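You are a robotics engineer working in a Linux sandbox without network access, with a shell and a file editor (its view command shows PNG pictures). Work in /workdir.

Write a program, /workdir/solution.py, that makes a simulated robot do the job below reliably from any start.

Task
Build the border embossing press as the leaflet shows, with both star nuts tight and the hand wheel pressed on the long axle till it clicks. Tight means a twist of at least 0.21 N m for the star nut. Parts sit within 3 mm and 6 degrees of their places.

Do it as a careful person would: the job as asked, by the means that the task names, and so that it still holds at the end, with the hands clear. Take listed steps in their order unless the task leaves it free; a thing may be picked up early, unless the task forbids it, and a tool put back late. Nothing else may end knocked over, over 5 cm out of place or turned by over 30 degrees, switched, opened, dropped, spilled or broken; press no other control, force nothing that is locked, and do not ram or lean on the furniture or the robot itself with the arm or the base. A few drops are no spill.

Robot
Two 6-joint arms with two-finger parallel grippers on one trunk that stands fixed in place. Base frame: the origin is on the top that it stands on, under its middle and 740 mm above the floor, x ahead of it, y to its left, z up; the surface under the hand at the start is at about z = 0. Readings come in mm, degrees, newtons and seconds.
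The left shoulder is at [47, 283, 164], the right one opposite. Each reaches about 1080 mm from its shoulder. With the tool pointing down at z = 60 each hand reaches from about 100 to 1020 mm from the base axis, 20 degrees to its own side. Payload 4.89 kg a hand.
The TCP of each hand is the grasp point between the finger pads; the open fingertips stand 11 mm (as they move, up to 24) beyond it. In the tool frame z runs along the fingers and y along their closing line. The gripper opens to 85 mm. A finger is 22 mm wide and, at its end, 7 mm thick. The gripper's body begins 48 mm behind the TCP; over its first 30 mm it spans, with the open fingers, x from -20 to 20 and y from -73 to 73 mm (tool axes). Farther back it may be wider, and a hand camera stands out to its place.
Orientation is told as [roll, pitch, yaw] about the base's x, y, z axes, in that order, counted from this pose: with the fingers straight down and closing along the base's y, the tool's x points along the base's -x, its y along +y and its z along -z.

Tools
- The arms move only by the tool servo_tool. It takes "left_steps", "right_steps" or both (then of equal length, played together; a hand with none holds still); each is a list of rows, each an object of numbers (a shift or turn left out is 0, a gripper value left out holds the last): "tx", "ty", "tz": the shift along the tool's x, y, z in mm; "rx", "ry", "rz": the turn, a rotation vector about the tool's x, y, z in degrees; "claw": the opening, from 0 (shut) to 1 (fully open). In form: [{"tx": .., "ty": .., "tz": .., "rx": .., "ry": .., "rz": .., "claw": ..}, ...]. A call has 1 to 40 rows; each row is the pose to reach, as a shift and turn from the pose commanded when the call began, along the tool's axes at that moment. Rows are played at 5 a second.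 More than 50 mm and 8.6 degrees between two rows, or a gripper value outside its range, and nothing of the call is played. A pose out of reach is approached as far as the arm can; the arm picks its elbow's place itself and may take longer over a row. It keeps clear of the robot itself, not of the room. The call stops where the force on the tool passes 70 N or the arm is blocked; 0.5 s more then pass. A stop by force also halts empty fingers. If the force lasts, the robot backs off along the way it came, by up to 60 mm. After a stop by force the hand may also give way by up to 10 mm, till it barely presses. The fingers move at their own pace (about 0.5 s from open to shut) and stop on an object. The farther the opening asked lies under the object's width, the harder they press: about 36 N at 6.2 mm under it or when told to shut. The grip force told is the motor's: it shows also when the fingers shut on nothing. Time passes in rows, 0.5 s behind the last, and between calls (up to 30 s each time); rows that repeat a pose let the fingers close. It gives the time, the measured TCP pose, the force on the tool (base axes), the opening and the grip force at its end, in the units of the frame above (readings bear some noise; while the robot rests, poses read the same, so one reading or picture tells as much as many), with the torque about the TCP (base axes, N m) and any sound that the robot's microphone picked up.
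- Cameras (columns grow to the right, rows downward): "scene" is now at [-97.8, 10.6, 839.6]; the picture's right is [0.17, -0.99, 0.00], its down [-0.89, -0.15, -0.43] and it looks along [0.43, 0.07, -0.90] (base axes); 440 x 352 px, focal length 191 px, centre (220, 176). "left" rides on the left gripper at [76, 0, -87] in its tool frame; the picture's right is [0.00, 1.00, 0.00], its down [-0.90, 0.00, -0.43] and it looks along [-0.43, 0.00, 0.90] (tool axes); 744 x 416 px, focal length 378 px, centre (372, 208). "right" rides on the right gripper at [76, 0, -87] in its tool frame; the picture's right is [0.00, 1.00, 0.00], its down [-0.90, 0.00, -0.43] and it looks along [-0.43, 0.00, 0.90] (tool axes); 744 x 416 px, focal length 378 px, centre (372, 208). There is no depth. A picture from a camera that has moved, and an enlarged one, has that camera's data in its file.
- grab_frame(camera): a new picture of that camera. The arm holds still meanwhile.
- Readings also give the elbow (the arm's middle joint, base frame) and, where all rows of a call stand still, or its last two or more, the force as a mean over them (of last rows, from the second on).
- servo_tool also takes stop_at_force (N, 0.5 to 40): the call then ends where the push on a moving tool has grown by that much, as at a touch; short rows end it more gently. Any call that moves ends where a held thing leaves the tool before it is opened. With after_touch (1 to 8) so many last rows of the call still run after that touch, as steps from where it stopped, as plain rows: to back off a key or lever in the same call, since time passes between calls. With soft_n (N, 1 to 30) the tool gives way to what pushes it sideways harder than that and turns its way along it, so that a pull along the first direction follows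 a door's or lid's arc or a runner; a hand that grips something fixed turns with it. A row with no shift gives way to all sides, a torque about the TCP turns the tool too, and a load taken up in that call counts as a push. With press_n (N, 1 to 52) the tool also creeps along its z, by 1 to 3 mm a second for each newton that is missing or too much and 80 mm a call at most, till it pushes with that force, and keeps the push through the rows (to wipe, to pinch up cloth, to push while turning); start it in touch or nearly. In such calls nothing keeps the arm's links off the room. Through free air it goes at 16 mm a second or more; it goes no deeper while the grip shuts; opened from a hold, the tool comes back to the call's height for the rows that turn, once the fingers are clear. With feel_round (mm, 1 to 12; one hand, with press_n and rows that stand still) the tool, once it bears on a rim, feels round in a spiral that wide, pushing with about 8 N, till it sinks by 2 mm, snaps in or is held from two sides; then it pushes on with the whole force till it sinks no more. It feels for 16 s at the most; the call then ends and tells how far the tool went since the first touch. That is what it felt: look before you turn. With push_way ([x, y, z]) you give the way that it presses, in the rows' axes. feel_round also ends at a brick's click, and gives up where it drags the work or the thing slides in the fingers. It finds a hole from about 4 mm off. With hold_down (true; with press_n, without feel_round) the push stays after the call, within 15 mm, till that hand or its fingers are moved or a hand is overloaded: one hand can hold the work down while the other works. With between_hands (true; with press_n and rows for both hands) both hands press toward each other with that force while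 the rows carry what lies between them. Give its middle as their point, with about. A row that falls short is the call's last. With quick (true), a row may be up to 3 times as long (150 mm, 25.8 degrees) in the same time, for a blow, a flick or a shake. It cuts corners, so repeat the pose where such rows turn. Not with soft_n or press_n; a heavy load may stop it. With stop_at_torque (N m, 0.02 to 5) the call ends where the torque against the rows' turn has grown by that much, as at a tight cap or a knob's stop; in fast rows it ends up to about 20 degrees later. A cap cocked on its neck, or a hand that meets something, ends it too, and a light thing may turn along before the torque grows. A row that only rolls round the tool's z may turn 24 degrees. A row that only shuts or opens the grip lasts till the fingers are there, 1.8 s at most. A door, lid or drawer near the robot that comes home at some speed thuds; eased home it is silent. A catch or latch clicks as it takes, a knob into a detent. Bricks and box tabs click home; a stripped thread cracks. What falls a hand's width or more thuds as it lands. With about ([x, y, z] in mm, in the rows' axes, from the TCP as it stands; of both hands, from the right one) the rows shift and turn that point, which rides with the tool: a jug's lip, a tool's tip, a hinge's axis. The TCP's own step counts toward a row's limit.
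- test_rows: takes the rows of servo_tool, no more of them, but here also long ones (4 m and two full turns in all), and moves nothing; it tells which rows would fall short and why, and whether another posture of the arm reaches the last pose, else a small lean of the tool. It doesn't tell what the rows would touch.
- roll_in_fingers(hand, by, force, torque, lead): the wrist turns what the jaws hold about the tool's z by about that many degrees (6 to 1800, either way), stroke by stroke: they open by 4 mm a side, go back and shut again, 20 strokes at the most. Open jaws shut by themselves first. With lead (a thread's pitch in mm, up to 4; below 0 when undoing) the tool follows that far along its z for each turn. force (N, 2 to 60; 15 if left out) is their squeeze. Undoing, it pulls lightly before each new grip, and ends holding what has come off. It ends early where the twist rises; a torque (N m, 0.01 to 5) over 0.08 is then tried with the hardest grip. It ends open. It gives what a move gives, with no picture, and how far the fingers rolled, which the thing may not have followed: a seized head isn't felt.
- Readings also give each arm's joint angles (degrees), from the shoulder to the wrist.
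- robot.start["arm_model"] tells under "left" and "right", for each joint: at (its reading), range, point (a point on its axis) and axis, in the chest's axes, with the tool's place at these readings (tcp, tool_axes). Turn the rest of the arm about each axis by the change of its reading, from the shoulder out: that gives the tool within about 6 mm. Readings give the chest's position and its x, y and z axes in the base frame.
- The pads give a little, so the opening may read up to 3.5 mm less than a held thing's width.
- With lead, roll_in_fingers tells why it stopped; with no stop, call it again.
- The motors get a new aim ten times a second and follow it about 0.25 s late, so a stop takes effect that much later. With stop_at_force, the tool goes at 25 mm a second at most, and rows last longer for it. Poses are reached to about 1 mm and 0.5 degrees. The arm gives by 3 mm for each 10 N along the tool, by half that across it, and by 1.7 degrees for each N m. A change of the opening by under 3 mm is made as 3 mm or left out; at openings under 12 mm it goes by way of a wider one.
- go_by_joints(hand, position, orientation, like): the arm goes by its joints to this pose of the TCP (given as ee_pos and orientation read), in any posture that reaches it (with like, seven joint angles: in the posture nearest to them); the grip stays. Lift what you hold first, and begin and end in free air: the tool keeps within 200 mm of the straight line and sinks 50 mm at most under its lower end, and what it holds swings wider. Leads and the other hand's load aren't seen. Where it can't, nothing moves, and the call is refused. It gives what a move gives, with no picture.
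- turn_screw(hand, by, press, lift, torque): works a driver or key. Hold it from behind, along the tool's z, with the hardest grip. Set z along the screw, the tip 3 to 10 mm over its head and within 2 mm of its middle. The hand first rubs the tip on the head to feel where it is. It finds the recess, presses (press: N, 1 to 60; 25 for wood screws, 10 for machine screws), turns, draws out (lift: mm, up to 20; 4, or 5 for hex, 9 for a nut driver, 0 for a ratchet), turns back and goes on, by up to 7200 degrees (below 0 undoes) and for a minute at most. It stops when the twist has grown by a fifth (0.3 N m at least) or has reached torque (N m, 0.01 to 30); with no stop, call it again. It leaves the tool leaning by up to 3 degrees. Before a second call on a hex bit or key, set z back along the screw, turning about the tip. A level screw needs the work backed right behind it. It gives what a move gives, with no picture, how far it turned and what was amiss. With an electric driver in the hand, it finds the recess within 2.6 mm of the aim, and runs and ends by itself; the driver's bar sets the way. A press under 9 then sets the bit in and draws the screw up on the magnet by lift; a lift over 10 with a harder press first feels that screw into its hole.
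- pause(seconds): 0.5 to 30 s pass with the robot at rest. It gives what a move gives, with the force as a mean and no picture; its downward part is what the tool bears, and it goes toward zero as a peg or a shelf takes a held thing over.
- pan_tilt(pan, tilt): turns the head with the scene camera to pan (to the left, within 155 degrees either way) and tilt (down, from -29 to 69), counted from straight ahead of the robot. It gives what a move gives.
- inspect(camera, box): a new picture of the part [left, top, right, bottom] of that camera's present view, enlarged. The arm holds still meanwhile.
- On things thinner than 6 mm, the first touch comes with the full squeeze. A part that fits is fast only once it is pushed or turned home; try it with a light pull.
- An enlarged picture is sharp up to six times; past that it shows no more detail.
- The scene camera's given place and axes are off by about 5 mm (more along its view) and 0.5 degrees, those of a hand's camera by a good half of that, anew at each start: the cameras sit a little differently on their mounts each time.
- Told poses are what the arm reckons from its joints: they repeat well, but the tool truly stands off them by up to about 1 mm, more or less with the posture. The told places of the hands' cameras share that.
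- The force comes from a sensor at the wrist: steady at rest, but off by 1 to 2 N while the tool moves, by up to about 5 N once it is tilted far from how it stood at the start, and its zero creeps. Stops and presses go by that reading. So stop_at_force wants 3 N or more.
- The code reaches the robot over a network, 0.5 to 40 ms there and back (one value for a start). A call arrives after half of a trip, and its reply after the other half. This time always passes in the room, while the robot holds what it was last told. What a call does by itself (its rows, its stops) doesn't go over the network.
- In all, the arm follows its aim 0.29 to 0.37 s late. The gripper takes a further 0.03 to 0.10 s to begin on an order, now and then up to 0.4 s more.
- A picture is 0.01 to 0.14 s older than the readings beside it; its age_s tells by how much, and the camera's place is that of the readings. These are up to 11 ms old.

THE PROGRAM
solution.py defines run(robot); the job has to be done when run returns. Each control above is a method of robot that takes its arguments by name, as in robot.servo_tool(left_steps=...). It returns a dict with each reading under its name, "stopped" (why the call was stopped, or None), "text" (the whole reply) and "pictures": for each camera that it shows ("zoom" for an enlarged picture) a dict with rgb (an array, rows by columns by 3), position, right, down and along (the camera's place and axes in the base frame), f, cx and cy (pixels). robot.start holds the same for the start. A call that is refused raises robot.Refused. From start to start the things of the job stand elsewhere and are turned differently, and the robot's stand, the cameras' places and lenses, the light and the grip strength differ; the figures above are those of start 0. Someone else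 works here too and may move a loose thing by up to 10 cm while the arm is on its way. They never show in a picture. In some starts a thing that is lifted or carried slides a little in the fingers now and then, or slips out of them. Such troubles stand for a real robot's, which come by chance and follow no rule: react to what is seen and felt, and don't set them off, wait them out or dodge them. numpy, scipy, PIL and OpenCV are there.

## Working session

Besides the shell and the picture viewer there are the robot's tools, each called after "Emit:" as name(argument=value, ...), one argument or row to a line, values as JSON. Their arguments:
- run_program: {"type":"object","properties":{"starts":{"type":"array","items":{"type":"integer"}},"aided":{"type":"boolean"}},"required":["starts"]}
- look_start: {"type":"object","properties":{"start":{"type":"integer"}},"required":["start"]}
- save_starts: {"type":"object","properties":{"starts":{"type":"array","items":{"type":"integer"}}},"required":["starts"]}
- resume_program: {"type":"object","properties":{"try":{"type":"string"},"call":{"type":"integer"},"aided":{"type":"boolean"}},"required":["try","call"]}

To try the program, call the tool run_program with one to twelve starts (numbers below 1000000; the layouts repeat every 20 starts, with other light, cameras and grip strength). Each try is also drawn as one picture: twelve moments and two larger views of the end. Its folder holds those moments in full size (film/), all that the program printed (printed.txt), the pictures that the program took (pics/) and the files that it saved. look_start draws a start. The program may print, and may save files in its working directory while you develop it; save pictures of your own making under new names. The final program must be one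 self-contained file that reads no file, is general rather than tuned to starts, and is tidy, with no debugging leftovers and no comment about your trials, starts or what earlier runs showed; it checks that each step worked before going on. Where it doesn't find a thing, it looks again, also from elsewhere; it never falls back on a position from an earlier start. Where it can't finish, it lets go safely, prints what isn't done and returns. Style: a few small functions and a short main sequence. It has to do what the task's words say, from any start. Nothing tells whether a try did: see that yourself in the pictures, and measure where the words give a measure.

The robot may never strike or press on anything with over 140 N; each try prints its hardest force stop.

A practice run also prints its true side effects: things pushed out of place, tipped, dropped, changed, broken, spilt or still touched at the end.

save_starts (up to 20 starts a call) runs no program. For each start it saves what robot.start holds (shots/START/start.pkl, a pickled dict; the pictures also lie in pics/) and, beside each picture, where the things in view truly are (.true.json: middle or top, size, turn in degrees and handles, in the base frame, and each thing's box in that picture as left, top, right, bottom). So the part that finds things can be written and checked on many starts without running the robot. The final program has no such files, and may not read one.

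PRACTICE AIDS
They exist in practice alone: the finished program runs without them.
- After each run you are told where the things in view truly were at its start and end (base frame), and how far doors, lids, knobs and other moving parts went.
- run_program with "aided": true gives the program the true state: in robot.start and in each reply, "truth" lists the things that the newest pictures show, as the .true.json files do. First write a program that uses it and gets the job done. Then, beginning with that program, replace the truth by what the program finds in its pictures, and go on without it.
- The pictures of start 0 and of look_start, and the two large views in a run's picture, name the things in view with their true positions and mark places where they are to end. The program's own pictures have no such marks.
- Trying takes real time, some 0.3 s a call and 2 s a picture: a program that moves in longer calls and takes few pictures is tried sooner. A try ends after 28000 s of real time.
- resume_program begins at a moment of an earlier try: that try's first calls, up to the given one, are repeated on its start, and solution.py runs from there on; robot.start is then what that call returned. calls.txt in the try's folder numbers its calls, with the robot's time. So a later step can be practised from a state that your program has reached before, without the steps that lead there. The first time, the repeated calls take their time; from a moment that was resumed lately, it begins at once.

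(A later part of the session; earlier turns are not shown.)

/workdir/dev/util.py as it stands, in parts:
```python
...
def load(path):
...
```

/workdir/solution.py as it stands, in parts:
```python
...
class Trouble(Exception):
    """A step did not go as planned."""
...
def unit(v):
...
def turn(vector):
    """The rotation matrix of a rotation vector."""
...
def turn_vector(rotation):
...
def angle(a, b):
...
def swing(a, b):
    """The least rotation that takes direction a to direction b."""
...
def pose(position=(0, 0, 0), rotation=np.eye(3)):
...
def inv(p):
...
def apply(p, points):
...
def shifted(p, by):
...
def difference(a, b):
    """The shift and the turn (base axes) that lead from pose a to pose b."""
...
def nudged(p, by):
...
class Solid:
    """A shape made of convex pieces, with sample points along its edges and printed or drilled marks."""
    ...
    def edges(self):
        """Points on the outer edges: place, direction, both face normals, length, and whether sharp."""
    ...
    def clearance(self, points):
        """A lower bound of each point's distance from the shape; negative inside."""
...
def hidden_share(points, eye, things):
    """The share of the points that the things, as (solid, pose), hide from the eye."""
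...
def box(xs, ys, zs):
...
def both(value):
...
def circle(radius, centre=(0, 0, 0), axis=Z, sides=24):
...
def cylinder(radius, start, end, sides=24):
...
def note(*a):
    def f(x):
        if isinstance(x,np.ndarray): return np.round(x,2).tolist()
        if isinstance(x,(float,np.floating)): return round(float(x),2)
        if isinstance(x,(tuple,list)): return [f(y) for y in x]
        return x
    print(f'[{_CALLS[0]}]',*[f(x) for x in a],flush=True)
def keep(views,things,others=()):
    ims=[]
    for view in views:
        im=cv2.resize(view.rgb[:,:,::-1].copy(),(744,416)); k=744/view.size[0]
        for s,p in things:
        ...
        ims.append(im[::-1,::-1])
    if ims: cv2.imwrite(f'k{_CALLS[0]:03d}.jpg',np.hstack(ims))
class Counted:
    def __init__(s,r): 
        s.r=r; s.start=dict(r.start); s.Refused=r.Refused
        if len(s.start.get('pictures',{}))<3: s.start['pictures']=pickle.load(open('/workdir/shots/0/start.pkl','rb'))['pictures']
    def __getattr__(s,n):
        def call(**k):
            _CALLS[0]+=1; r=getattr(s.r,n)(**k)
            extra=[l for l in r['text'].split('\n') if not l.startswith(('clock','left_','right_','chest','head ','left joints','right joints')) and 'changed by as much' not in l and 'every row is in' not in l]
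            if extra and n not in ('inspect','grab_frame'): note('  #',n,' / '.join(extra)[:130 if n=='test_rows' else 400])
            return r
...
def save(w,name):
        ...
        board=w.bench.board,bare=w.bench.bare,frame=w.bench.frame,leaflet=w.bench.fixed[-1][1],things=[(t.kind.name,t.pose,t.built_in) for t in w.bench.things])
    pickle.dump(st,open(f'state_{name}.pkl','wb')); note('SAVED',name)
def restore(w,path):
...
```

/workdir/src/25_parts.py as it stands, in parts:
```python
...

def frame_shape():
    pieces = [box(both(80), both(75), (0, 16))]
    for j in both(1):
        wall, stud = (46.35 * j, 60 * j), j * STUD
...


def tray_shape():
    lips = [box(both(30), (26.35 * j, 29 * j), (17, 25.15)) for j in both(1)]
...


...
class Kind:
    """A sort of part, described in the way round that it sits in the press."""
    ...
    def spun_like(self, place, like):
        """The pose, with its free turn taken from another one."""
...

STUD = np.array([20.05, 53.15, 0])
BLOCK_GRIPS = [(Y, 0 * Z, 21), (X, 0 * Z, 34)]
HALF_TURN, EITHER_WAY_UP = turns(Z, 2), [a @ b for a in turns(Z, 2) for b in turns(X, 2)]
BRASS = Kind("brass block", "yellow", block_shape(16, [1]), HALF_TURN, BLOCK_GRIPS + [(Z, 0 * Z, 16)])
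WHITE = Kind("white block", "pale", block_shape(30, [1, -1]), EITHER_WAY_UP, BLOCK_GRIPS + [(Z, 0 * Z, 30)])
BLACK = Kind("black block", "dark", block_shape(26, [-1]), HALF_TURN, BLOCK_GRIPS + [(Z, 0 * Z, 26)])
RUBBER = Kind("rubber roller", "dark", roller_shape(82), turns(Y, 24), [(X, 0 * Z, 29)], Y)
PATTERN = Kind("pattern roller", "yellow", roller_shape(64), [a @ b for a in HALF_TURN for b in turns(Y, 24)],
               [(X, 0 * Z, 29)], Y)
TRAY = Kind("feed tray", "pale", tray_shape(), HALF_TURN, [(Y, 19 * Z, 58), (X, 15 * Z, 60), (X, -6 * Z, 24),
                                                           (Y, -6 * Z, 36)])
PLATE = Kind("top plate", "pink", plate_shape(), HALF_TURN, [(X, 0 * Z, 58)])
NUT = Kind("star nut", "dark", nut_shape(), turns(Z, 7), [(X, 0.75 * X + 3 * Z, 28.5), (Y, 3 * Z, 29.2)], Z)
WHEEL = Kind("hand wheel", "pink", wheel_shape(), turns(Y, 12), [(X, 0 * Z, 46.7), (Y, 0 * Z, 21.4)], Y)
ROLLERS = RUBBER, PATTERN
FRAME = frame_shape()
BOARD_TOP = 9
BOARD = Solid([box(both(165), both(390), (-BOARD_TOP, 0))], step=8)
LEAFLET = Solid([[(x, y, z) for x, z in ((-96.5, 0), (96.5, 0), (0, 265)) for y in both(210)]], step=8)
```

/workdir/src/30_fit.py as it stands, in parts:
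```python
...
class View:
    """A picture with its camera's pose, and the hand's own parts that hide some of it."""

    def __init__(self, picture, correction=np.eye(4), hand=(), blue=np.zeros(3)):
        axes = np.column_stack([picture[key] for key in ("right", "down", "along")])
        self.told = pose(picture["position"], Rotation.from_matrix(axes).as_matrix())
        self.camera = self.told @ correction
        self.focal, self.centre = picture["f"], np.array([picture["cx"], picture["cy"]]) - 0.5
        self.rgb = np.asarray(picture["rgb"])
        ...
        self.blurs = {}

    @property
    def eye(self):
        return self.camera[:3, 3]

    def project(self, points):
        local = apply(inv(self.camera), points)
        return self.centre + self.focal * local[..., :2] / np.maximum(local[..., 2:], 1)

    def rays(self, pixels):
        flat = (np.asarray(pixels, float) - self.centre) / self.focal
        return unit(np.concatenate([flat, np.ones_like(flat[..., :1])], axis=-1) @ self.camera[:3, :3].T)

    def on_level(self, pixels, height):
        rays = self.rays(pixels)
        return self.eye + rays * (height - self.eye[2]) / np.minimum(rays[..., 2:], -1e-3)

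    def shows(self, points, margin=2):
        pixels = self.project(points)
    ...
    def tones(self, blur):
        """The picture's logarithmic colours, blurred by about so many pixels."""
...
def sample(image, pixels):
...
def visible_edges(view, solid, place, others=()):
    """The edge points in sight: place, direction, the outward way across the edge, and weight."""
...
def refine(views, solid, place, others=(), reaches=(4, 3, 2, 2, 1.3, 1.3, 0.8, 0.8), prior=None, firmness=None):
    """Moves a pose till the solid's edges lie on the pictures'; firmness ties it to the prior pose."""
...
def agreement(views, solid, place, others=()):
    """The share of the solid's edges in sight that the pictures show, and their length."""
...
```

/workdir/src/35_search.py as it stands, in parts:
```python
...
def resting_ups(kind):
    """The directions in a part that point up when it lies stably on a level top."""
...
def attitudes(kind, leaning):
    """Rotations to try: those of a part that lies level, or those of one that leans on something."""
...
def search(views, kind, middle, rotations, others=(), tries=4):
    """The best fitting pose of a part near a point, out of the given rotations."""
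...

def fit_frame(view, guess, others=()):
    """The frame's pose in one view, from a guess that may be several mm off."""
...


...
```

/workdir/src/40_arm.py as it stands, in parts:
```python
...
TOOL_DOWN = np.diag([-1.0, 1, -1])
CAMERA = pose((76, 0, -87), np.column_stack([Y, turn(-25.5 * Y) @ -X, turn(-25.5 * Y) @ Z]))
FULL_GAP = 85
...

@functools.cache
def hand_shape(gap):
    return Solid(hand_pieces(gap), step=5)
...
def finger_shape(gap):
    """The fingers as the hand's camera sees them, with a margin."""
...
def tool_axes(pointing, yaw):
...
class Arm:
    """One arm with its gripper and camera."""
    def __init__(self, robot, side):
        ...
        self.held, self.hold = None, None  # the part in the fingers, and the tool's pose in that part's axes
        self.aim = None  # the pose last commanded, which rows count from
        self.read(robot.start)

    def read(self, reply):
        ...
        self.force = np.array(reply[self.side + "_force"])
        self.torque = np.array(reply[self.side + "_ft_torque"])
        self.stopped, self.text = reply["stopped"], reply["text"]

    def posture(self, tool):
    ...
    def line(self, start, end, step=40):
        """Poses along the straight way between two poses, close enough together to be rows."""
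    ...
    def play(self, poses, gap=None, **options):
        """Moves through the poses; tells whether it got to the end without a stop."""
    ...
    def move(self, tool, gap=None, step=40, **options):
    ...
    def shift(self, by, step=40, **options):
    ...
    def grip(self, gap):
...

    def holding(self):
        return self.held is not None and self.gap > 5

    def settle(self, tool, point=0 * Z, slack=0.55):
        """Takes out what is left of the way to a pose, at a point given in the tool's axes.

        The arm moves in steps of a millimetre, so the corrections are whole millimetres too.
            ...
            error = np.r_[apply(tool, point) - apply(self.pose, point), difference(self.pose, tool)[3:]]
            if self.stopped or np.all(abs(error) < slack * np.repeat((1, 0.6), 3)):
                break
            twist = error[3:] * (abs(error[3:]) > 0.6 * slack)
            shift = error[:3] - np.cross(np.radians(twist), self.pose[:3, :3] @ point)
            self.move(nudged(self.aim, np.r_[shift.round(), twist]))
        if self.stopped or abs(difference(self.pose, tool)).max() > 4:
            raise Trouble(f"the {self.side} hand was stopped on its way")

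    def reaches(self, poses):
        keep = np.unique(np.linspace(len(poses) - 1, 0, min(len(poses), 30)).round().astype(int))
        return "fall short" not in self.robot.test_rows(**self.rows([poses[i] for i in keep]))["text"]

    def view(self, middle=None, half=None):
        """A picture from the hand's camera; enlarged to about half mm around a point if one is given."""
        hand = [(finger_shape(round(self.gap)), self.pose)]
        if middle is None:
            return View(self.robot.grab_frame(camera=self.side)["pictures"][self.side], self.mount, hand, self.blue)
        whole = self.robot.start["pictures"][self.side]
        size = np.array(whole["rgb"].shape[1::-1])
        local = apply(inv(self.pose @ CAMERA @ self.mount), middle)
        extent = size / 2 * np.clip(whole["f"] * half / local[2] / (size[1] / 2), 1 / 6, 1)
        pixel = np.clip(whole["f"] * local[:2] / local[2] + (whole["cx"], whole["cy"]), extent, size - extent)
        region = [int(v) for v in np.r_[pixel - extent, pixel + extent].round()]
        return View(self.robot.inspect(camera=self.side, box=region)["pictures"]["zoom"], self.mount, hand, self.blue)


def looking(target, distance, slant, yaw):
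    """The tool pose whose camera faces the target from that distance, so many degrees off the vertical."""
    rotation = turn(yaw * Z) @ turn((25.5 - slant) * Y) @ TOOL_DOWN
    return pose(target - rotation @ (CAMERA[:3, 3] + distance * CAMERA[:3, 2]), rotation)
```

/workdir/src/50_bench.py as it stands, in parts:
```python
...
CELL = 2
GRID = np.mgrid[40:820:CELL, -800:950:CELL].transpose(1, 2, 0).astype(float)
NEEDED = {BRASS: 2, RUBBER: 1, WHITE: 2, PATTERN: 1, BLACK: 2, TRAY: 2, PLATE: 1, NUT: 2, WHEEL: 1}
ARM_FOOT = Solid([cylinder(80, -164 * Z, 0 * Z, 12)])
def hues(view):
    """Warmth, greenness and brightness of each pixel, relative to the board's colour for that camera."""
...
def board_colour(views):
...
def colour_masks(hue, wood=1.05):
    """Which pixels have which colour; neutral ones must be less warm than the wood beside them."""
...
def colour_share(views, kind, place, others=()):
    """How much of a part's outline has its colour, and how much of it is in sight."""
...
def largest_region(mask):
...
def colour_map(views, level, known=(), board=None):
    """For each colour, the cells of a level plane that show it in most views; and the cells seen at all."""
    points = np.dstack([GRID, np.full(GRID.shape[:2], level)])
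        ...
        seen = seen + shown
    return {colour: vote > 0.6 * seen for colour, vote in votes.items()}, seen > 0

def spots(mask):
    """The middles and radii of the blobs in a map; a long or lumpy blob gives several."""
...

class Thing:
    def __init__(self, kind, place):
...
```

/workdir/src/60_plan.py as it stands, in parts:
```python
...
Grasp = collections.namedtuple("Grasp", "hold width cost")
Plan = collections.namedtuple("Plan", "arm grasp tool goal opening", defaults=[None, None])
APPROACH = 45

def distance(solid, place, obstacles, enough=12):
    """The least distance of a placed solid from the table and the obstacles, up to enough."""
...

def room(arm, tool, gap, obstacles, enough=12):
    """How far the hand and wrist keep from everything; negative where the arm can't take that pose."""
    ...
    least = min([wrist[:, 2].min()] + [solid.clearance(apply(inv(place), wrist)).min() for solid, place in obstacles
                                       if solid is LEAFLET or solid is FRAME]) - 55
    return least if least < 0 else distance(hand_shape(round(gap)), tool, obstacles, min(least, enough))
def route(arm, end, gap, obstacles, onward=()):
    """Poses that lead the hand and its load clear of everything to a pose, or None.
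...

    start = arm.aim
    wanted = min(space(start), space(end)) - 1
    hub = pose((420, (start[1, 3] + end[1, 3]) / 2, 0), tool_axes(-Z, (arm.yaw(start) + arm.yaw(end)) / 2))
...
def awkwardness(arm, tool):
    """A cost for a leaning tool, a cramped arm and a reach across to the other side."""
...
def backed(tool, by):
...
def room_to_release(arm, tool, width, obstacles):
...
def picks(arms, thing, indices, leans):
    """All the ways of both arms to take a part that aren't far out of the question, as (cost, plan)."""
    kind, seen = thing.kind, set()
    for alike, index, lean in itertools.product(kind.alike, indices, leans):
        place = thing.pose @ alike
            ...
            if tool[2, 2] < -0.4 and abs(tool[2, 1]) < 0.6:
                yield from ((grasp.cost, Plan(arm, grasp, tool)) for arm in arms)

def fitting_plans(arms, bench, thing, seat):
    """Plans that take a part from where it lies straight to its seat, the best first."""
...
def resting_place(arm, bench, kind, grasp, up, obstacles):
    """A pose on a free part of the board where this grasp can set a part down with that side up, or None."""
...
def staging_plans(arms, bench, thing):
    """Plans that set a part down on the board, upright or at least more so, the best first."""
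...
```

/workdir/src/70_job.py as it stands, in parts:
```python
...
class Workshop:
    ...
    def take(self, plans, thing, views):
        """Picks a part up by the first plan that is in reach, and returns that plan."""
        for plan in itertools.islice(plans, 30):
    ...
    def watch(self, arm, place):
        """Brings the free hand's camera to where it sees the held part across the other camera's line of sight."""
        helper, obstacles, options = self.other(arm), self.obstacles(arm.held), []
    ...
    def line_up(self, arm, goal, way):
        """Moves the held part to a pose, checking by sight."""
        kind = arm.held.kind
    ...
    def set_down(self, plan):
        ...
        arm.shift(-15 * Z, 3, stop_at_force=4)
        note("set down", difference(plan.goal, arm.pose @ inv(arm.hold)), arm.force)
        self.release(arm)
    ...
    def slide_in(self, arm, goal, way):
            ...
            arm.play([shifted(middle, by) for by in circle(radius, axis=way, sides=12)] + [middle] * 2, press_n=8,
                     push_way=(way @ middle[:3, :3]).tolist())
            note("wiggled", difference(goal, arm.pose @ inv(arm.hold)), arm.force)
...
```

```bash
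cd /workdir && cp -r src /workdir/dev/src_v1 && python3 - <<'EOF'
import re
def sub(path, old, new, count=1):
    s=open(path).read(); assert old in s, (path, old); open(path,'w').write(s.replace(old,new,count))

# ---- parts
p='src/25_parts.py'
s=open(p).read()
a=s.index('def frame_shape'); b=s.index('def tray_shape')
s=s[:a]+'''def rounded_slab(half_x, half_y, height, radius):
    quarter = circle(1, sides=12)[:4, :2]
    return np.unique(np.vstack([box(both(half_x - radius * (1 - out * x)), both(half_y - radius * (1 - out * y)),
                                    (radius * (1 - up), height - radius * (1 - up)))
                                for out, up in quarter for x, y in quarter]).round(6), axis=0)


def frame_shape():
    pieces = [rounded_slab(80.6, 75.4, 17.6, 3.7)]
    for j in both(1):
        wall, stud = (46.6 * j, 59.9 * j), j * STUD
        pieces += [box((12.2 * i, 28 * i), wall, (17, 101.8)) for i in both(1)]
        pieces += [box(both(12.2), wall, (17, 30)), cylinder(4, stud + 101 * Z, stud + 121.3 * Z, 16)]
        pieces += [box((a * j, (a + 4) * j), both(22.5), (17, 26.9)) for a in (33.8, 62.7)]
        pieces += [box((33.8 * j, 66.7 * j), (18.5 * i, 22.5 * i), (17, 26.9)) for i in both(1)]
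    return Solid(pieces, [(TRIANGLE, Z)], step=3)


'''+s[b:]
s=s.replace('STUD = np.array([20.05, 53.15, 0])\n','STUD = np.array([20.05, 53.15, 0])\nTRIANGLE = np.array([(-43.8, -50.3, 17.6), (-69.4, -63.9, 17.6), (-69.4, -36.8, 17.6)])  # marks the wheel\'s side\n')
s=s.replace('''step=8)
LEAFLET''','''step=8)
BORDER = Solid([box(both(900), (0, 200), (0, 900))], step=300)  # of the space that the arms keep to
LEAFLET''')
open(p,'w').write(s)

# ---- arm
p='src/40_arm.py'
sub(p,'''        self.aim = None  # the pose last commanded, which rows count from
''','''        self.aim = None  # the pose last commanded, which rows count from
        self.sounds = ""
''')
sub(p,'''        self.torque = np.array(reply[self.side + "_ft_torque"])
        self.stopped, self.text = reply["stopped"], reply["text"]
''','''        self.stopped = reply["stopped"]
        self.sounds += str(reply.get("heard", ""))
        if self.held and self.gap < 5:
            raise Trouble(f"the {self.held.kind.name} has slipped out of the fingers")
''')
sub(p,'''    def holding(self):
        return self.held is not None and self.gap > 5

''','''    def roll(self, by, **options):
        """Turns what is between the fingers about the tool's axis; tells how far."""
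        reply = self.robot.roll_in_fingers(hand=self.side, by=by, **options)
        self.aim = None
        self.read(reply)
        return abs(reply["fingers rolled"])

    def part_pose(self):
        return self.pose @ inv(self.hold)

''')
sub(p,'''        """Takes out what is left of the way to a pose, at a point given in the tool's axes.
''','''        """Takes out what is left of the way to a pose, at a point in the tool's axes; tells whether it is there.
''')
sub(p,'''            if self.stopped or np.all(abs(error) < slack * np.repeat((1, 0.6), 3)):
                break
''','''            if np.all(abs(error) < slack * np.repeat((1, 0.6), 3)):
                break
''')
sub(p,'''            self.move(nudged(self.aim, np.r_[shift.round(), twist]))
        if self.stopped or abs(difference(self.pose, tool)).max() > 4:
            raise Trouble(f"the {self.side} hand was stopped on its way")
''','''            if not self.move(nudged(self.aim, np.r_[shift.round(), twist]), step=10, stop_at_force=15):
                return False
        return abs(difference(self.pose, tool)).max() < 4
''')
sub(p,'''        hand = [(finger_shape(round(self.gap)), self.pose)]
        if middle is None:
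            return View(self.robot.grab_frame(camera=self.side)["pictures"][self.side], self.mount, hand, self.blue)
        whole = self.robot.start["pictures"][self.side]
        size = np.array(whole["rgb"].shape[1::-1])
        local = apply(inv(self.pose @ CAMERA @ self.mount), middle)
        extent = size / 2 * np.clip(whole["f"] * half / local[2] / (size[1] / 2), 1 / 6, 1)
        pixel = np.clip(whole["f"] * local[:2] / local[2] + (whole["cx"], whole["cy"]), extent, size - extent)
        region = [int(v) for v in np.r_[pixel - extent, pixel + extent].round()]
        return View(self.robot.inspect(camera=self.side, box=region)["pictures"]["zoom"], self.mount, hand, self.blue)
''','''        if middle is None:
            reply, name = self.robot.grab_frame(camera=self.side), self.side
        else:
            reply, name = self.robot.inspect(camera=self.side, box=self.region(middle, half)), "zoom"
        self.read(reply)
        return View(reply["pictures"][name], self.mount, [(finger_shape(round(self.gap)), self.pose)], self.blue)

    def region(self, middle, half):
        whole = self.robot.start["pictures"][self.side]
        size = np.array(whole["rgb"].shape[1::-1])
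        local = apply(inv(self.pose @ CAMERA @ self.mount), middle)
        scale = whole["f"] / max(local[2], 1)
        extent = size / 2 * np.clip(scale * half / (size[1] / 2), 1 / 6, 1)
        pixel = np.clip(scale * local[:2] + (whole["cx"], whole["cy"]), extent, size - extent)
        return [int(v) for v in np.r_[pixel - extent, pixel + extent].round()]
''')

# ---- bench
p='src/50_bench.py'
s=open(p).read()
a=s.index('class Thing:')
s=s[:a]+'''def hole_in_sight(views, place):
    """Evidence that the wheel has its hole on the side that this pose says: dark in the middle of that face only."""
    evidence = 0
    for view, side in itertools.product(views, both(1)):
        middle, ring = (apply(place, circle(radius, side * 10.7 * Y, Y)) for radius in (2, 11))
        facing = side * place[:3, 1] @ unit(view.eye - middle[0])
        if facing > 0.15 and view.shows(ring).all():
            inner, outer = (np.median(sample(view.tones(0), view.project(points)[None])[..., 0]) for points in (middle, ring))
            evidence += side * facing * (outer - inner - 0.2)
    return evidence


class Thing:
    """A part whose place is known."""

    def __init__(self, kind, place):
        self.kind, self.pose = kind, place
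        self.built_in = False
        self.tried = []  # the tool poses at which it was gone for since it was last laid down


Match = collections.namedtuple("Match", "quality kind pose")
Sighting = collections.namedtuple("Sighting", "middle kinds match")
NO_MATCH = Match(0, None, None)


class Bench:
    """What is known of the board, the frame, the leaflet and the parts."""

    def __init__(self, views, arms):
        self.bare = colour_map(views, BOARD_TOP)["blue"]
        middle, size, yaw = cv2.minAreaRect(largest_region(self.bare).astype(np.float32))
        if abs(min(size) - 330) > 25 or abs(max(size) - 780) > 25:
            raise Trouble("the board is not wholly in sight")
        self.board = pose((*middle, BOARD_TOP), turn(((yaw + 45) % 90 - 45) * Z))
        self.borders = [(BORDER, pose(side * max(side * middle[1] + 760, 660) * Y, turn((90 - 90 * side) * Z)))
                        for side in both(1)]
        self.fixed = [(ARM_FOOT, pose(arm.foot)) for arm in arms] + [(LEAFLET, self.find_leaflet(views))]
        self.frame, self.things = self.find_frame(views), []

    def on_board(self, margin):
        return np.all(abs(apply(inv(self.board), np.dstack([GRID, GRID[..., :1]]))[..., :2])
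                      < np.add((165, 390), margin), axis=-1)

    def find_leaflet(self, views):
        behind = (GRID[..., 0] > self.board[0, 3]) & ~self.on_board(4) & self.on_board((110, 0))
        paper = largest_region(colour_map(views, 0)["pale"] & behind)
        ys = np.unique(paper[:, 1])
        foot = np.array([paper[paper[:, 1] == y, 0].min() for y in ys])
        slope, offset = least_squares(lambda c: c[0] * ys + c[1] - foot, (0, np.median(foot)), loss="cauchy").x
        ends = np.percentile(ys[abs(slope * ys + offset - foot) < 6], (1, 99))
        axes = turn(-np.degrees(np.arctan(slope)) * Z)
        return pose((slope * ends.mean() + offset, ends.mean(), 0) + 94 * axes[:, 0], axes)

    def find_frame(self, views):
        maps = colour_map(views, BOARD_TOP + TRIANGLE[0, 2], board=self.board)
        middle, radius = max(spots(maps["neutral"] & self.on_board(0)), key=lambda spot: spot[1], default=(None, 0))
        if radius < 40:
            raise Trouble("the frame is not in sight")
        middle = np.array([*middle, BOARD_TOP])
        near = sorted(views, key=lambda view: np.linalg.norm(view.eye - middle))[:3]
        place = search(near, Kind("frame", "pale", FRAME, HALF_TURN, []), middle,
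                       [turn(yaw * Z) for yaw in range(-90, 90, 5)])
        return max((place, place @ pose(rotation=turn(180 * Z))), key=lambda p: np.sum(
            np.linalg.norm(GRID[maps["pink"]] - apply(p, TRIANGLE.mean(axis=0))[:2], axis=1) < 15))

    def press(self):
        """The frame and what is built into it, as (solid, pose)."""
        return [(FRAME, self.frame)] + [(t.kind.solid, t.pose) for t in self.things if t.built_in]

    def solids(self, but=None):
        return self.press() + [(t.kind.solid, t.pose) for t in self.loose() if t is not but]

    def obstacles(self, but=None):
        return [(BOARD, self.board)] + self.borders + self.fixed + self.solids(but)

    def loose(self, kind=None):
        return [thing for thing in self.things if kind in (None, thing.kind) and not thing.built_in]

    def neighbours(self, thing, within):
        """The other loose parts close to one, the nearest first."""
        apart = {other: distance(thing.kind.solid, shifted(thing.pose, 100 * Z),
                                 [(other.kind.solid, shifted(other.pose, 100 * Z))], within)
                 for other in self.loose() if other is not thing}
        return sorted((other for other in apart if apart[other] < within), key=apart.get)

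    def missing(self):
        return [kind for kind in NEEDED if sum(thing.kind is kind for thing in self.things) < NEEDED[kind]]

    def free_spots(self, arm, kind):
        """A few places with bare board all round, within easy reach of the arm."""
        free = cv2.morphologyEx(self.bare.astype(np.uint8), cv2.MORPH_CLOSE, np.ones((3, 3), np.uint8))
        for solid, place in self.solids(arm.held):
            corners = (apply(place, solid.corners)[:, 1::-1] - GRID[0, 0, ::-1]) / CELL
            cv2.fillConvexPoly(free, cv2.convexHull(corners.round().astype(np.int32)), 0)
        space = cv2.distanceTransform(free, cv2.DIST_L2, 5) * CELL - kind.solid.radius
        worth = np.minimum(space, 45) - 0.08 * np.linalg.norm(GRID - (390, arm.sign * 200), axis=-1)
        worth[(space < -0.2 * kind.solid.radius) | (np.linalg.norm(GRID - arm.foot[:2], axis=-1) < 250)] = -np.inf
        found = []
        while len(found) < 4 and worth.max() > -np.inf:
            found.append(GRID[np.unravel_index(np.argmax(worth), worth.shape)])
            worth[np.linalg.norm(GRID - found[-1], axis=-1) < 50] = -np.inf
        return found

    def clear_views(self, views, point, radius, but=None):
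        """The views that show the surroundings of a point best."""
        points = point + np.vstack([circle(radius, sides=12), circle(radius / 2, sides=6)])
        rated = [(view.shows(points).mean() - hidden_share(points, view.eye, view.hand + self.solids(but) + self.fixed),
                  view.scale(point) * unit(point - view.eye)[2] ** 2, view) for view in views]
        return [view for share, _, view in sorted(rated, key=lambda r: -r[0] * r[1]) if share > 0.45][:3]

    def identify(self, views, kinds, middle, but=None, leanings=(False, True)):
        """The best match among the kinds near a point."""
        near = [(s, p) for s, p in self.solids(but) if np.linalg.norm(p[:3, 3] - middle) < s.radius + 130]
        best = NO_MATCH
        for leaning, kind in itertools.product(leanings, kinds) if views else ():
            if leaning and best.quality > 0.72:
                break
            place = search(views, kind, middle, attitudes(kind, leaning), near)
            if kind is WHEEL and hole_in_sight(views, place) < 0:
                place = place @ pose(rotation=turn(180 * Z))
            share, length = agreement(views, kind.solid, place, near)
            quality = share * min(1, length / (3 * kind.solid.radius * len(views))) ** 0.5
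            if quality > max(best.quality, 0.45) and self.plausible(views, kind, place, near):
                best = Match(quality, kind, place)
        return best

    def plausible(self, views, kind, place, others):
        """Whether a part seen there has its colour and rests on something without sinking into it."""
        sunk = distance(kind.solid, place, [(BOARD, self.board)] + self.press(), 6) < -4
        return not sunk and place[2, 3] < 190 and colour_share(views, kind, place, others)[0] > 0.3

    def forget_gone(self, views):
        """Forgets the loose parts that the views show to be no longer in their places."""
        for thing in self.loose():
            shown = self.clear_views(views, thing.pose[:3, 3], 15, thing)
            share, seen = colour_share(shown, thing.kind, thing.pose, self.solids(thing))
            if seen > 150 and share < 0.3:
                note("gone", thing.kind.name, thing.pose[:3, 3], share, seen)
                self.things.remove(thing)

    def sightings(self, views, margin):
        """The unexplained blobs of colour that could be missing parts, the best matches first."""
        maps, found = colour_map(views, 20, self.solids() + self.fixed, self.board), []
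        for colour in ("pink", "yellow", "neutral"):
            for xy, radius in spots(maps[colour] & self.on_board(margin)):
                around, middle = np.linalg.norm(GRID - xy, axis=-1) < 7, np.array([*xy, 20])
                kinds = [kind for kind in self.missing()
                         if radius < 1.2 * kind.solid.radius and maps[kind.colour][around].mean() > 0.25]
                if kinds:
                    match = self.identify(self.clear_views(views, middle, radius + 8), kinds, middle)
                    found.append(Sighting(middle if match is NO_MATCH else match.pose[:3, 3], kinds, match))
        return sorted(found, key=lambda s: np.linalg.norm(s.middle - self.board[:3, 3]) / 1e4 - s.match.quality)

    def adopt(self, match, least):
        """Adds a missing part if its match is that good and its place isn't taken; tells whether it did."""
        if match.quality < least or match.kind not in self.missing():
            return False
        core = apply(match.pose, 0.5 * match.kind.solid.corners)
        if any(solid.clearance(apply(inv(place), core)).min() < 0 for solid, place in self.solids()[1:]):
            return False
        self.things.append(Thing(match.kind, match.pose))
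        note("found", match.kind.name, match.quality, match.pose[:3, 3], turn_vector(match.pose[:3, :3]).round())
        return True

    def search_press(self, views, kind, near):
        """Looks for a part at all the places on and beside the press where it could lie, from a point outward."""
        step = 12 + 0.4 * kind.solid.radius
        points = apply(self.frame, np.mgrid[-105:106:step, -105:106:step, 10:140:step].reshape(3, -1).T)
        above = np.min([solid.clearance(apply(inv(place), points))
                        for solid, place in [(BOARD, self.board)] + self.press()], axis=0)
        points = sorted(points[(above > -2) & (above < step + 5)], key=lambda p: np.linalg.norm((p - near)[:2]))
        masks = {view: cv2.blur(colour_masks(hues(view))[kind.colour].astype(np.float32), (25, 25)) for view in views}
        for leaning, point in itertools.product((False, True), points):
            shown = self.clear_views(views, point, 12)
            if len(shown) > 1 and all(sample(masks[view], view.project(point)[None, None]) > 0.15 for view in shown):
                if self.adopt(self.identify(shown, [kind], point, leanings=[leaning]), 0.62):
                    return
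'''
s=s.replace('''"""For each colour, the cells of a level plane that show it in most views; and the cells seen at all."""''','''"""For each colour, the cells of a level plane that show it in most views."""''')
s=s.replace('''for colour, vote in votes.items()}, seen > 0''','''for colour, vote in votes.items()}''')
open(p,'w').write(s+'\n\n')

# ---- plan
p='src/60_plan.py'
sub(p,'APPROACH = 45','APPROACH = 50')
sub(p,'''                                       if solid is LEAFLET or solid is FRAME]) - 55''','''                                       if solid.radius > 100]) - 55''')
s=open(p).read()
a=s.index('    start = arm.aim\n    wanted'); b=s.index('@functools.cache\ndef contacts')
s=s[:a]+'''    def clear(legs, margin):
        """Whether the way never gets tighter than it has been before, or than the margin."""
        best = space(start)
        for tool in (tool for leg in legs for tool in arm.line(*leg, 15)):
            here = space(tool)
            if here < min(best, margin) - 1:
                return False
            best = max(best, here)
        return True

    start, at_end = arm.aim, space(end)
    hub = pose((420, (start[1, 3] + end[1, 3]) / 2, 0), tool_axes(-Z, (arm.yaw(start) + arm.yaw(end)) / 2))
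    choices = itertools.product((12, 3), (0, 1), (0, 80, 120, 170, 220, 290, 360)) if at_end > 0 else ()
    for margin, by_hub, height in choices:
        stops = [start] + [shifted(p, max(0, height - p[2, 3]) * Z) for p in [start] + [hub] * by_hub + [end]] + [end]
        legs = [(a, b) for a, b in zip(stops, stops[1:]) if abs(difference(a, b)).max() > 0.01]
        if clear(legs, min(margin, at_end)):
            poses = [p for leg in legs for p in arm.line(*leg) + [leg[1]]] or [end]
            if arm.reaches(poses + list(onward)):
                return poses
    return None


'''+s[b:]
s=s.replace('''    kind, seen = thing.kind, set()
''','''    kind = thing.kind
''')
s=s.replace('''                yield from ((grasp.cost, Plan(arm, grasp, tool)) for arm in arms)''','''                failures = sum(abs(tool[:3, 1] @ old[:3, 1]) > 0.9 and tool[:3, 2] @ old[:3, 2] > 0.98
                               for old in thing.tried)
                yield from ((grasp.cost + 12 * failures, Plan(arm, grasp, tool)) for arm in arms)''')
open(p,'w').write(s.rstrip()+'\n\n\n')
EOF
cat > src/70_shop.py <<'EOF'
# ---------------------------------------------------------------- getting about and looking

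class Workshop:
    """Both arms at the bench."""

    def __init__(self, robot):
        self.arms = [Arm(robot, "left"), Arm(robot, "right")]
        self.bench = None

    def other(self, arm):
        return self.arms[arm is self.arms[0]]

    def nearer(self, point):
        return min(self.arms, key=lambda arm: np.linalg.norm(arm.foot - point))

    def obstacles(self, but=None):
        return self.bench.obstacles(but) if self.bench else []

    def try_going(self, arm, tool, gap=None, onward=()):
        """Takes the hand and what it holds to a pose by a clear route; tells whether it got there."""
        poses = route(arm, tool, max(arm.gap, gap or 0), self.obstacles(arm.held), onward)
        return bool(poses) and arm.play(poses, gap) and arm.settle(tool, slack=2)

    def go(self, arm, tool):
        if not self.try_going(arm, tool):
            raise Trouble(f"the {arm.side} hand has no clear way to {tool[:3, 3].round()}")

    def go_to_any(self, arm, tools):
        """Takes an empty hand to the first of the poses that has plenty of room; tells whether there is one."""
        return any(room(arm, tool, FULL_GAP, self.obstacles(), 25) >= 25 and self.try_going(arm, tool, FULL_GAP)
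                   for tool in tools)

    def park(self, arm):
        rests = [pose((x, arm.sign * y, z), TOOL_DOWN) for x, y, z in ((400, 500, 340), (380, 440, 400))]
        if all(abs(difference(arm.pose, rest)).max() > 10 for rest in rests) and not self.go_to_any(arm, rests):
            raise Trouble(f"the {arm.side} hand can't get out of the way")

    def overview(self, points, height=440, yaw=0):
        """Wide views from above of the points, each by the nearer arm."""
        views = []
        for arm in self.arms:
            for point in (np.array(point, float) for point in points if self.nearer(point) is arm):
                self.park(self.other(arm))
                if self.go_to_any(arm, [looking(point, height, slant, yaw + more)
                                        for slant in (0, 15) for more in (0, 90 * arm.sign, -90 * arm.sign)]):
                    views.append(arm.view())
                    views[-1].arm = arm
        return views

    def close_views(self, middle, half, but=None, count=2, distance=290):
        """Enlarged views of a point, from different sides."""
        points, blinds, views = middle + circle(half / 4, sides=6), self.bench.solids(but) + self.bench.fixed, []
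        for arm in (self.nearer(middle), self.other(self.nearer(middle))):
            tools = [(awkwardness(arm, tool) + abs(slant - 30) / 5 + 20 * hidden_share(points, eye_of(tool), blinds), tool)
                     for slant, yaw in itertools.product((25, 40, 10), range(-150, 181, 30))
                     for tool in [looking(middle, distance, slant, yaw)]]
            while len(views) < count:
                self.park(self.other(arm))
                if not self.go_to_any(arm, [tool for _, tool in sorted(tools, key=lambda option: option[0]) if all(
                        angle(eye_of(tool) - middle, view.eye - middle) > 38 for view in views)]):
                    break
                views.append(arm.view(middle, half))
        return views

    def find_bench(self):
        """Finds the board, the leaflet and the frame in wide views, and returns those."""
        views = []
        for x, ys, yaw in ((370, (420, 170), 0), (300, (300, 60), 0), (430, (360, 110), 20)):
            views += self.overview([(x, side * y, 0) for side in both(1) for y in ys], 470, yaw)
            for arm in {view.arm for view in views}:
                arm.blue[:] = board_colour([view for view in views if view.arm is arm])
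            try:
                self.bench = Bench(views, self.arms)
                return views
            except Trouble as trouble:
                print(f"Looking again: {trouble}.")
        raise Trouble("the board with the frame and the leaflet wasn't found")

    def calibrate(self):
        """Finds how each hand's camera sits on its mount, and the frame's exact pose."""
        middle, frames = self.bench.frame[:3, 3] + 50 * Z, []
        for arm in self.arms:
            self.park(self.other(arm))
            views = [arm.view(middle, 110) for slant, yaw in ((35, 75), (0, 0), (40, 0), (35, -75))
                     if self.go_to_any(arm, [looking(middle, 330, slant, yaw * part) for part in (1, 0.7)])]
            if len(views) < 2:
                raise Trouble(f"the {arm.side} hand can't look at the frame")
            arm.mount[:], frame = calibrate(views, self.bench.frame)
            frames.append(frame)
            note("mount", arm.side, len(views), difference(np.eye(4), arm.mount), "frame", difference(np.eye(4), frame))
        self.bench.frame = nudged(frames[0], difference(*frames) / 2)

    def survey(self):
        views = self.find_bench()
        self.calibrate()
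        self.collect(views + self.overview(self.board_points(), 400))
        self.find_missing()

    def board_points(self, spread=1.0):
        return apply(self.bench.board, [(spread * 75 * (-1) ** i - 20, spread * y, 0)
                                        for i, y in enumerate(np.linspace(-330, 330, 6))])

    def collect(self, views, margin=120):
        """Adds the missing parts that wide views show, after a closer look where they leave doubt."""
        bench = self.bench
        dump(views)
        bench.forget_gone(views)
        sightings = bench.sightings(views, margin)
        while sum(bench.adopt(sighting.match, 0.66) for sighting in sightings) and bench.missing():
            sightings = bench.sightings(views, margin)
        for middle, kinds, match in sightings[:8]:
            kinds = [kind for kind in kinds if kind in bench.missing()]
            if kinds:
                note("doubt", middle, [k.name for k in kinds], match.quality)
                views = self.close_views(middle, max(kind.solid.radius for kind in kinds) + 35)
                bench.adopt(bench.identify(views, kinds, middle), 0.58)

    def search_around(self, near):
        self.collect(self.overview([(*near[:2] + by, 0) for by in circle(70, sides=3)[:, :2]], 400), 300)

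    def search_press(self, near):
        views = self.close_views(self.bench.frame[:3, 3] + 50 * Z, 130, count=5, distance=330)
        dump(views)
        for kind in self.bench.missing():
            self.bench.search_press(views, kind, near)

    def find_missing(self, near=None):
        """Looks for parts that aren't accounted for: around a point, then ever more widely."""
        middle = self.bench.frame[:3, 3]
        searches = [lambda: self.collect(self.overview(self.board_points(), 440, 25), 200),
                    lambda: self.search_press(middle if near is None else near),
                    lambda: self.collect(self.overview(self.board_points(1.6), 470, -25), 500)]
        if near is not None:
            if np.linalg.norm((near - middle)[:2]) < 130:
                searches.insert(0, searches.pop(1))
            searches.insert(0, lambda: self.search_around(near))
        for one in searches:
            if self.bench.missing():
                note("missing", [k.name for k in self.bench.missing()])
                one()

    def examine(self, thing):
        """Looks closely at a loose part, updates its pose and its neighbours', and returns the views."""
        bench = self.bench
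        views = self.close_views(thing.pose[:3, 3], thing.kind.solid.radius + 35, thing)
        for one in bench.neighbours(thing, 30) + [thing]:
            shown = [view for view in views if view.shows(one.pose[:3, 3], 30)]
            match = bench.identify(shown, [one.kind], one.pose[:3, 3], one) if len(shown) == len(views) else NO_MATCH
            note("examined", one.kind.name, len(shown), match.quality, match.quality and difference(one.pose, match.pose)[:3])
            if match.quality > 0.55:
                one.pose = match.pose
        keep(views, [(thing.kind.solid, thing.pose)], bench.solids(thing))
        if match.quality <= 0.55:
            self.lose(thing, thing.pose[:3, 3])
            raise Trouble(f"the {thing.kind.name} was not where it had been")
        return views

    def lose(self, thing, near):
        self.bench.things.remove(thing)
        self.find_missing(near)


EOF
rm src/70_job.py
cat > src/80_build.py <<'EOF'
# ---------------------------------------------------------------- building

# Where a part sits in the frame's axes, over how many mm it is guided, from how far before that it is brought in,
# how the tool may lean, and the way it goes in.
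Seat = collections.namedtuple("Seat", "kind middle depth run_up leans way", defaults=[(0, -15, 15, -30, 30), -Z])
SIDES = [(STUD[1] + 0.3) * Y, -(STUD[1] + 0.3) * Y]
SEATS = ([Seat(BRASS, side + 38 * Z, 72, 20) for side in SIDES] + [Seat(RUBBER, 45.4 * Z, 8, 82, [0])]
         + [Seat(WHITE, side + 61 * Z, 56, 20) for side in SIDES] + [Seat(PATTERN, 75.6 * Z, 8, 52, [0])]
         + [Seat(BLACK, side + 89 * Z, 26, 20) for side in SIDES]
         + [Seat(TRAY, x * X + 42.9 * Z, 9.5, 12) for x in (50.2, -50.2)] + [Seat(PLATE, 106.5 * Z, 20, 12, [0])]
         + [Seat(NUT, stud + 118.5 * Z, 12, 12, [0]) for stud in (STUD, -STUD)]
         + [Seat(WHEEL, 45.4 * Z - 77 * Y, 16, 12, (30, 45, 60), Y)])
PITCH, THREAD = 1.25, 7.8  # of the studs, and how far a nut is screwed down
TWIST = 0.35               # N m on the nuts


class Builder(Workshop):
    """Takes the parts and builds them in."""

    def seat_pose(self, seat):
        return self.bench.frame @ pose(seat.middle)

    def take(self, plans, thing, views):
        """Picks a part up by the first plan that is in reach, and returns that plan."""
        for plan in itertools.islice(plans, 30):
            self.park(self.other(plan.arm))
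            if self.try_going(plan.arm, backed(plan.tool, APPROACH), plan.opening + 10, [plan.tool]):
                thing.tried.append(plan.tool)
                self.close_on(plan, thing, self.aim_at(plan, thing, views))
                return plan
        return None

    def aim_at(self, plan, thing, views):
        """The tool pose for the grasp, by a last look from just over the part."""
        kind, others, planned = thing.kind, self.bench.solids(thing), plan.tool @ inv(plan.grasp.hold)
        view = plan.arm.view(planned[:3, 3], kind.solid.radius + 12)
        place = refine([view] + views, kind.solid, planned, others, (3, 2, 1.3, 0.8, 0.8))
        thing.pose = kind.spun_like(place, planned) if kind in ROLLERS else place
        note("hover", plan.arm.side, plan.grasp.width, plan.grasp.hold[:3, 3], turn_vector(plan.tool[:3, :3] @ TOOL_DOWN).round(), plan.opening, difference(planned, thing.pose), agreement([view], kind.solid, place, others))
        keep([view], [(kind.solid, place)], others)
        if agreement([view], kind.solid, place, others)[0] < 0.5:
            raise Trouble(f"the {kind.name} has moved")
        return thing.pose @ plan.grasp.hold

    def close_on(self, plan, thing, tool):
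        arm = plan.arm
        arm.play([backed(tool, APPROACH)] * 2, plan.opening)
        arm.move(tool, step=5, stop_at_force=10)
        note("down", difference(tool, arm.pose), arm.force, arm.stopped)
        arrived = np.linalg.norm(difference(tool, arm.pose)[:3]) < 3.5
        if arrived:
            arm.grip(0)
        note("shut", arm.gap, arm.force)
        if not arrived or abs(arm.gap + 1.5 - plan.grasp.width) > 4:
            arm.grip(plan.opening)
            arm.move(backed(tool, APPROACH), step=10)
            raise Trouble(f"the fingers missed the {thing.kind.name}")
        arm.held, arm.hold = thing, inv(thing.pose) @ arm.pose
        if not arm.shift(APPROACH * Z, 5, stop_at_force=25):
            self.release(arm)
            raise Trouble(f"the {thing.kind.name} doesn't come free")

    def release(self, arm):
        thing = arm.held
        thing.pose, arm.held = arm.part_pose(), None
        arm.grip(arm.gap + 9)
        arm.play([backed(arm.aim, by) for by in (5, 20, 50, 80)])

    def set_down(self, arm, goal):
        self.go(arm, shifted(goal, 30 * Z) @ arm.hold)
        arm.shift(-42 * Z, 4, stop_at_force=4)
        note("set down", difference(goal, arm.part_pose()), arm.force)
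        arm.held.tried.clear()
        self.release(arm)

    def put_away(self, arm):
        """Lays the held part on a free part of the board, or else back where it came from."""
        thing, obstacles = arm.held, self.obstacles(arm.held)
        ups = sorted((a[:3, :3] @ up for up in resting_ups(thing.kind) for a in thing.kind.alike),
                     key=lambda up: angle(up, Z) + 2 * angle(up, -arm.hold[:3, 2]))
        goals = (resting_place(arm, self.bench, thing.kind, Grasp(arm.hold, arm.gap, 0), up, obstacles) for up in ups[:4])
        self.set_down(arm, next((goal for goal in goals if goal is not None), thing.pose))

    def relay(self, thing, views):
        """Lays a part down afresh, in the open and more upright; tells whether it could be taken."""
        plan = self.take(staging_plans(self.arms, self.bench, thing), thing, views)
        if plan:
            self.set_down(plan.arm, plan.goal)
        return bool(plan)

    def choose(self, seat):
        if not self.bench.loose(seat.kind):
            self.find_missing()
        if not self.bench.loose(seat.kind):
            raise Trouble(f"no {seat.kind.name} is to be seen")
        return min(self.bench.loose(seat.kind), key=lambda thing: 150 * len(thing.tried)
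                   + np.linalg.norm(difference(thing.pose, self.seat_pose(seat))[:3]))

    def fetch(self, seat):
        """Picks up a part so that it can go into the seat, and returns the plan; None if it sits there already."""
        for _ in range(6):
            thing = self.choose(seat)
            views = self.examine(thing)
            if seat.kind is not WHEEL and self.check(thing, seat):
                return None
            neighbours = self.bench.neighbours(thing, 30)
            on_top = [other for other in neighbours if lies_on(other, thing)]
            if any(self.relay(other, self.examine(other)) for other in on_top):
                continue
            if plan := self.take(fitting_plans(self.arms, self.bench, thing, seat), thing, views):
                return plan
            if not self.relay(thing, views) and not any(self.relay(other, self.examine(other)) for other in neighbours):
                thing.tried.append(thing.pose)
                break
        raise Trouble(f"the {seat.kind.name} can't be taken as it lies")

    def watch(self, arm, place):
        """Brings the free hand's camera to where it sees the held part across the other camera's line of sight."""
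        helper, tool, middle, options = self.other(arm), place @ arm.hold, place[:3, 3], []
        points = apply(place, 1.02 * arm.held.kind.solid.edges()[0][::9])
        blinds = self.bench.solids(arm.held) + [(hand_shape(round(arm.gap)), tool)]
        for slant, yaw in itertools.product((60, 45), range(-150, 151, 15)):
            look = looking(middle, 320, slant, yaw)
            options.append((awkwardness(helper, look) + (60 - slant) / 2 + 8 * helper.sign * np.sin(np.radians(yaw))
                            + 20 * max(0, unit(eye_of(look) - middle) @ unit(eye_of(tool) - middle) - 0.3)
                            + 30 * hidden_share(points, eye_of(look), blinds), look))
        self.go_to_any(helper, [look for _, look in sorted(options, key=lambda option: option[0])[:20]])

    def sight(self, arm, thing, guess):
        """Where a part near the press is, seen by both hands' cameras with the frame as their common reference."""
        kind, frame, others = thing.kind, self.bench.frame, self.bench.solids(thing)
        views = [one.view(guess[:3, 3], max(60, kind.solid.radius)) for one in (arm, self.other(arm))]
        views[1].hand.append((hand_shape(round(arm.gap)), arm.pose))
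        for view in views:
            seen = refine([view], FRAME, frame, others[1:] + [(kind.solid, guess)], (3, 2, 2, 1.3, 0.8, 0.8),
                          frame, np.diag([1] * 3 + [3] * 3))
            note("  frame", difference(frame, seen), agreement([view], FRAME, seen, others[1:] + [(kind.solid, guess)]))
            view.shift = frame @ inv(seen)
        place = track(views, kind, guess, arm.pose[:3, :3], others)
        note("  part", difference(guess, place), [agreement([v], kind.solid, place, others) for v in views])
        keep(views, [(FRAME, frame), (kind.solid, place)], others)
        return place

    def measure(self, arm):
        """Finds out how the part sits in the fingers."""
        arm.hold = inv(self.sight(arm, arm.held, arm.part_pose())) @ arm.pose

    def line_up(self, arm, goal, way):
        """Moves the held part to a pose, checking by sight."""
        kind = arm.held.kind
        for _ in range(4):
            goal = kind.spun_like(goal, arm.part_pose())
            nose = (kind.solid.corners @ goal[:3, :3].T @ way).max() * (way @ goal[:3, :3])
            error = difference(arm.part_pose(), goal)
            moved = abs(error).max() < 4 or arm.move(goal @ arm.hold, step=10, stop_at_force=8)
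            if not (moved and arm.settle(goal @ arm.hold, apply(inv(arm.hold), nose))):
                return False
            note("  error", error, difference(arm.part_pose(), goal))
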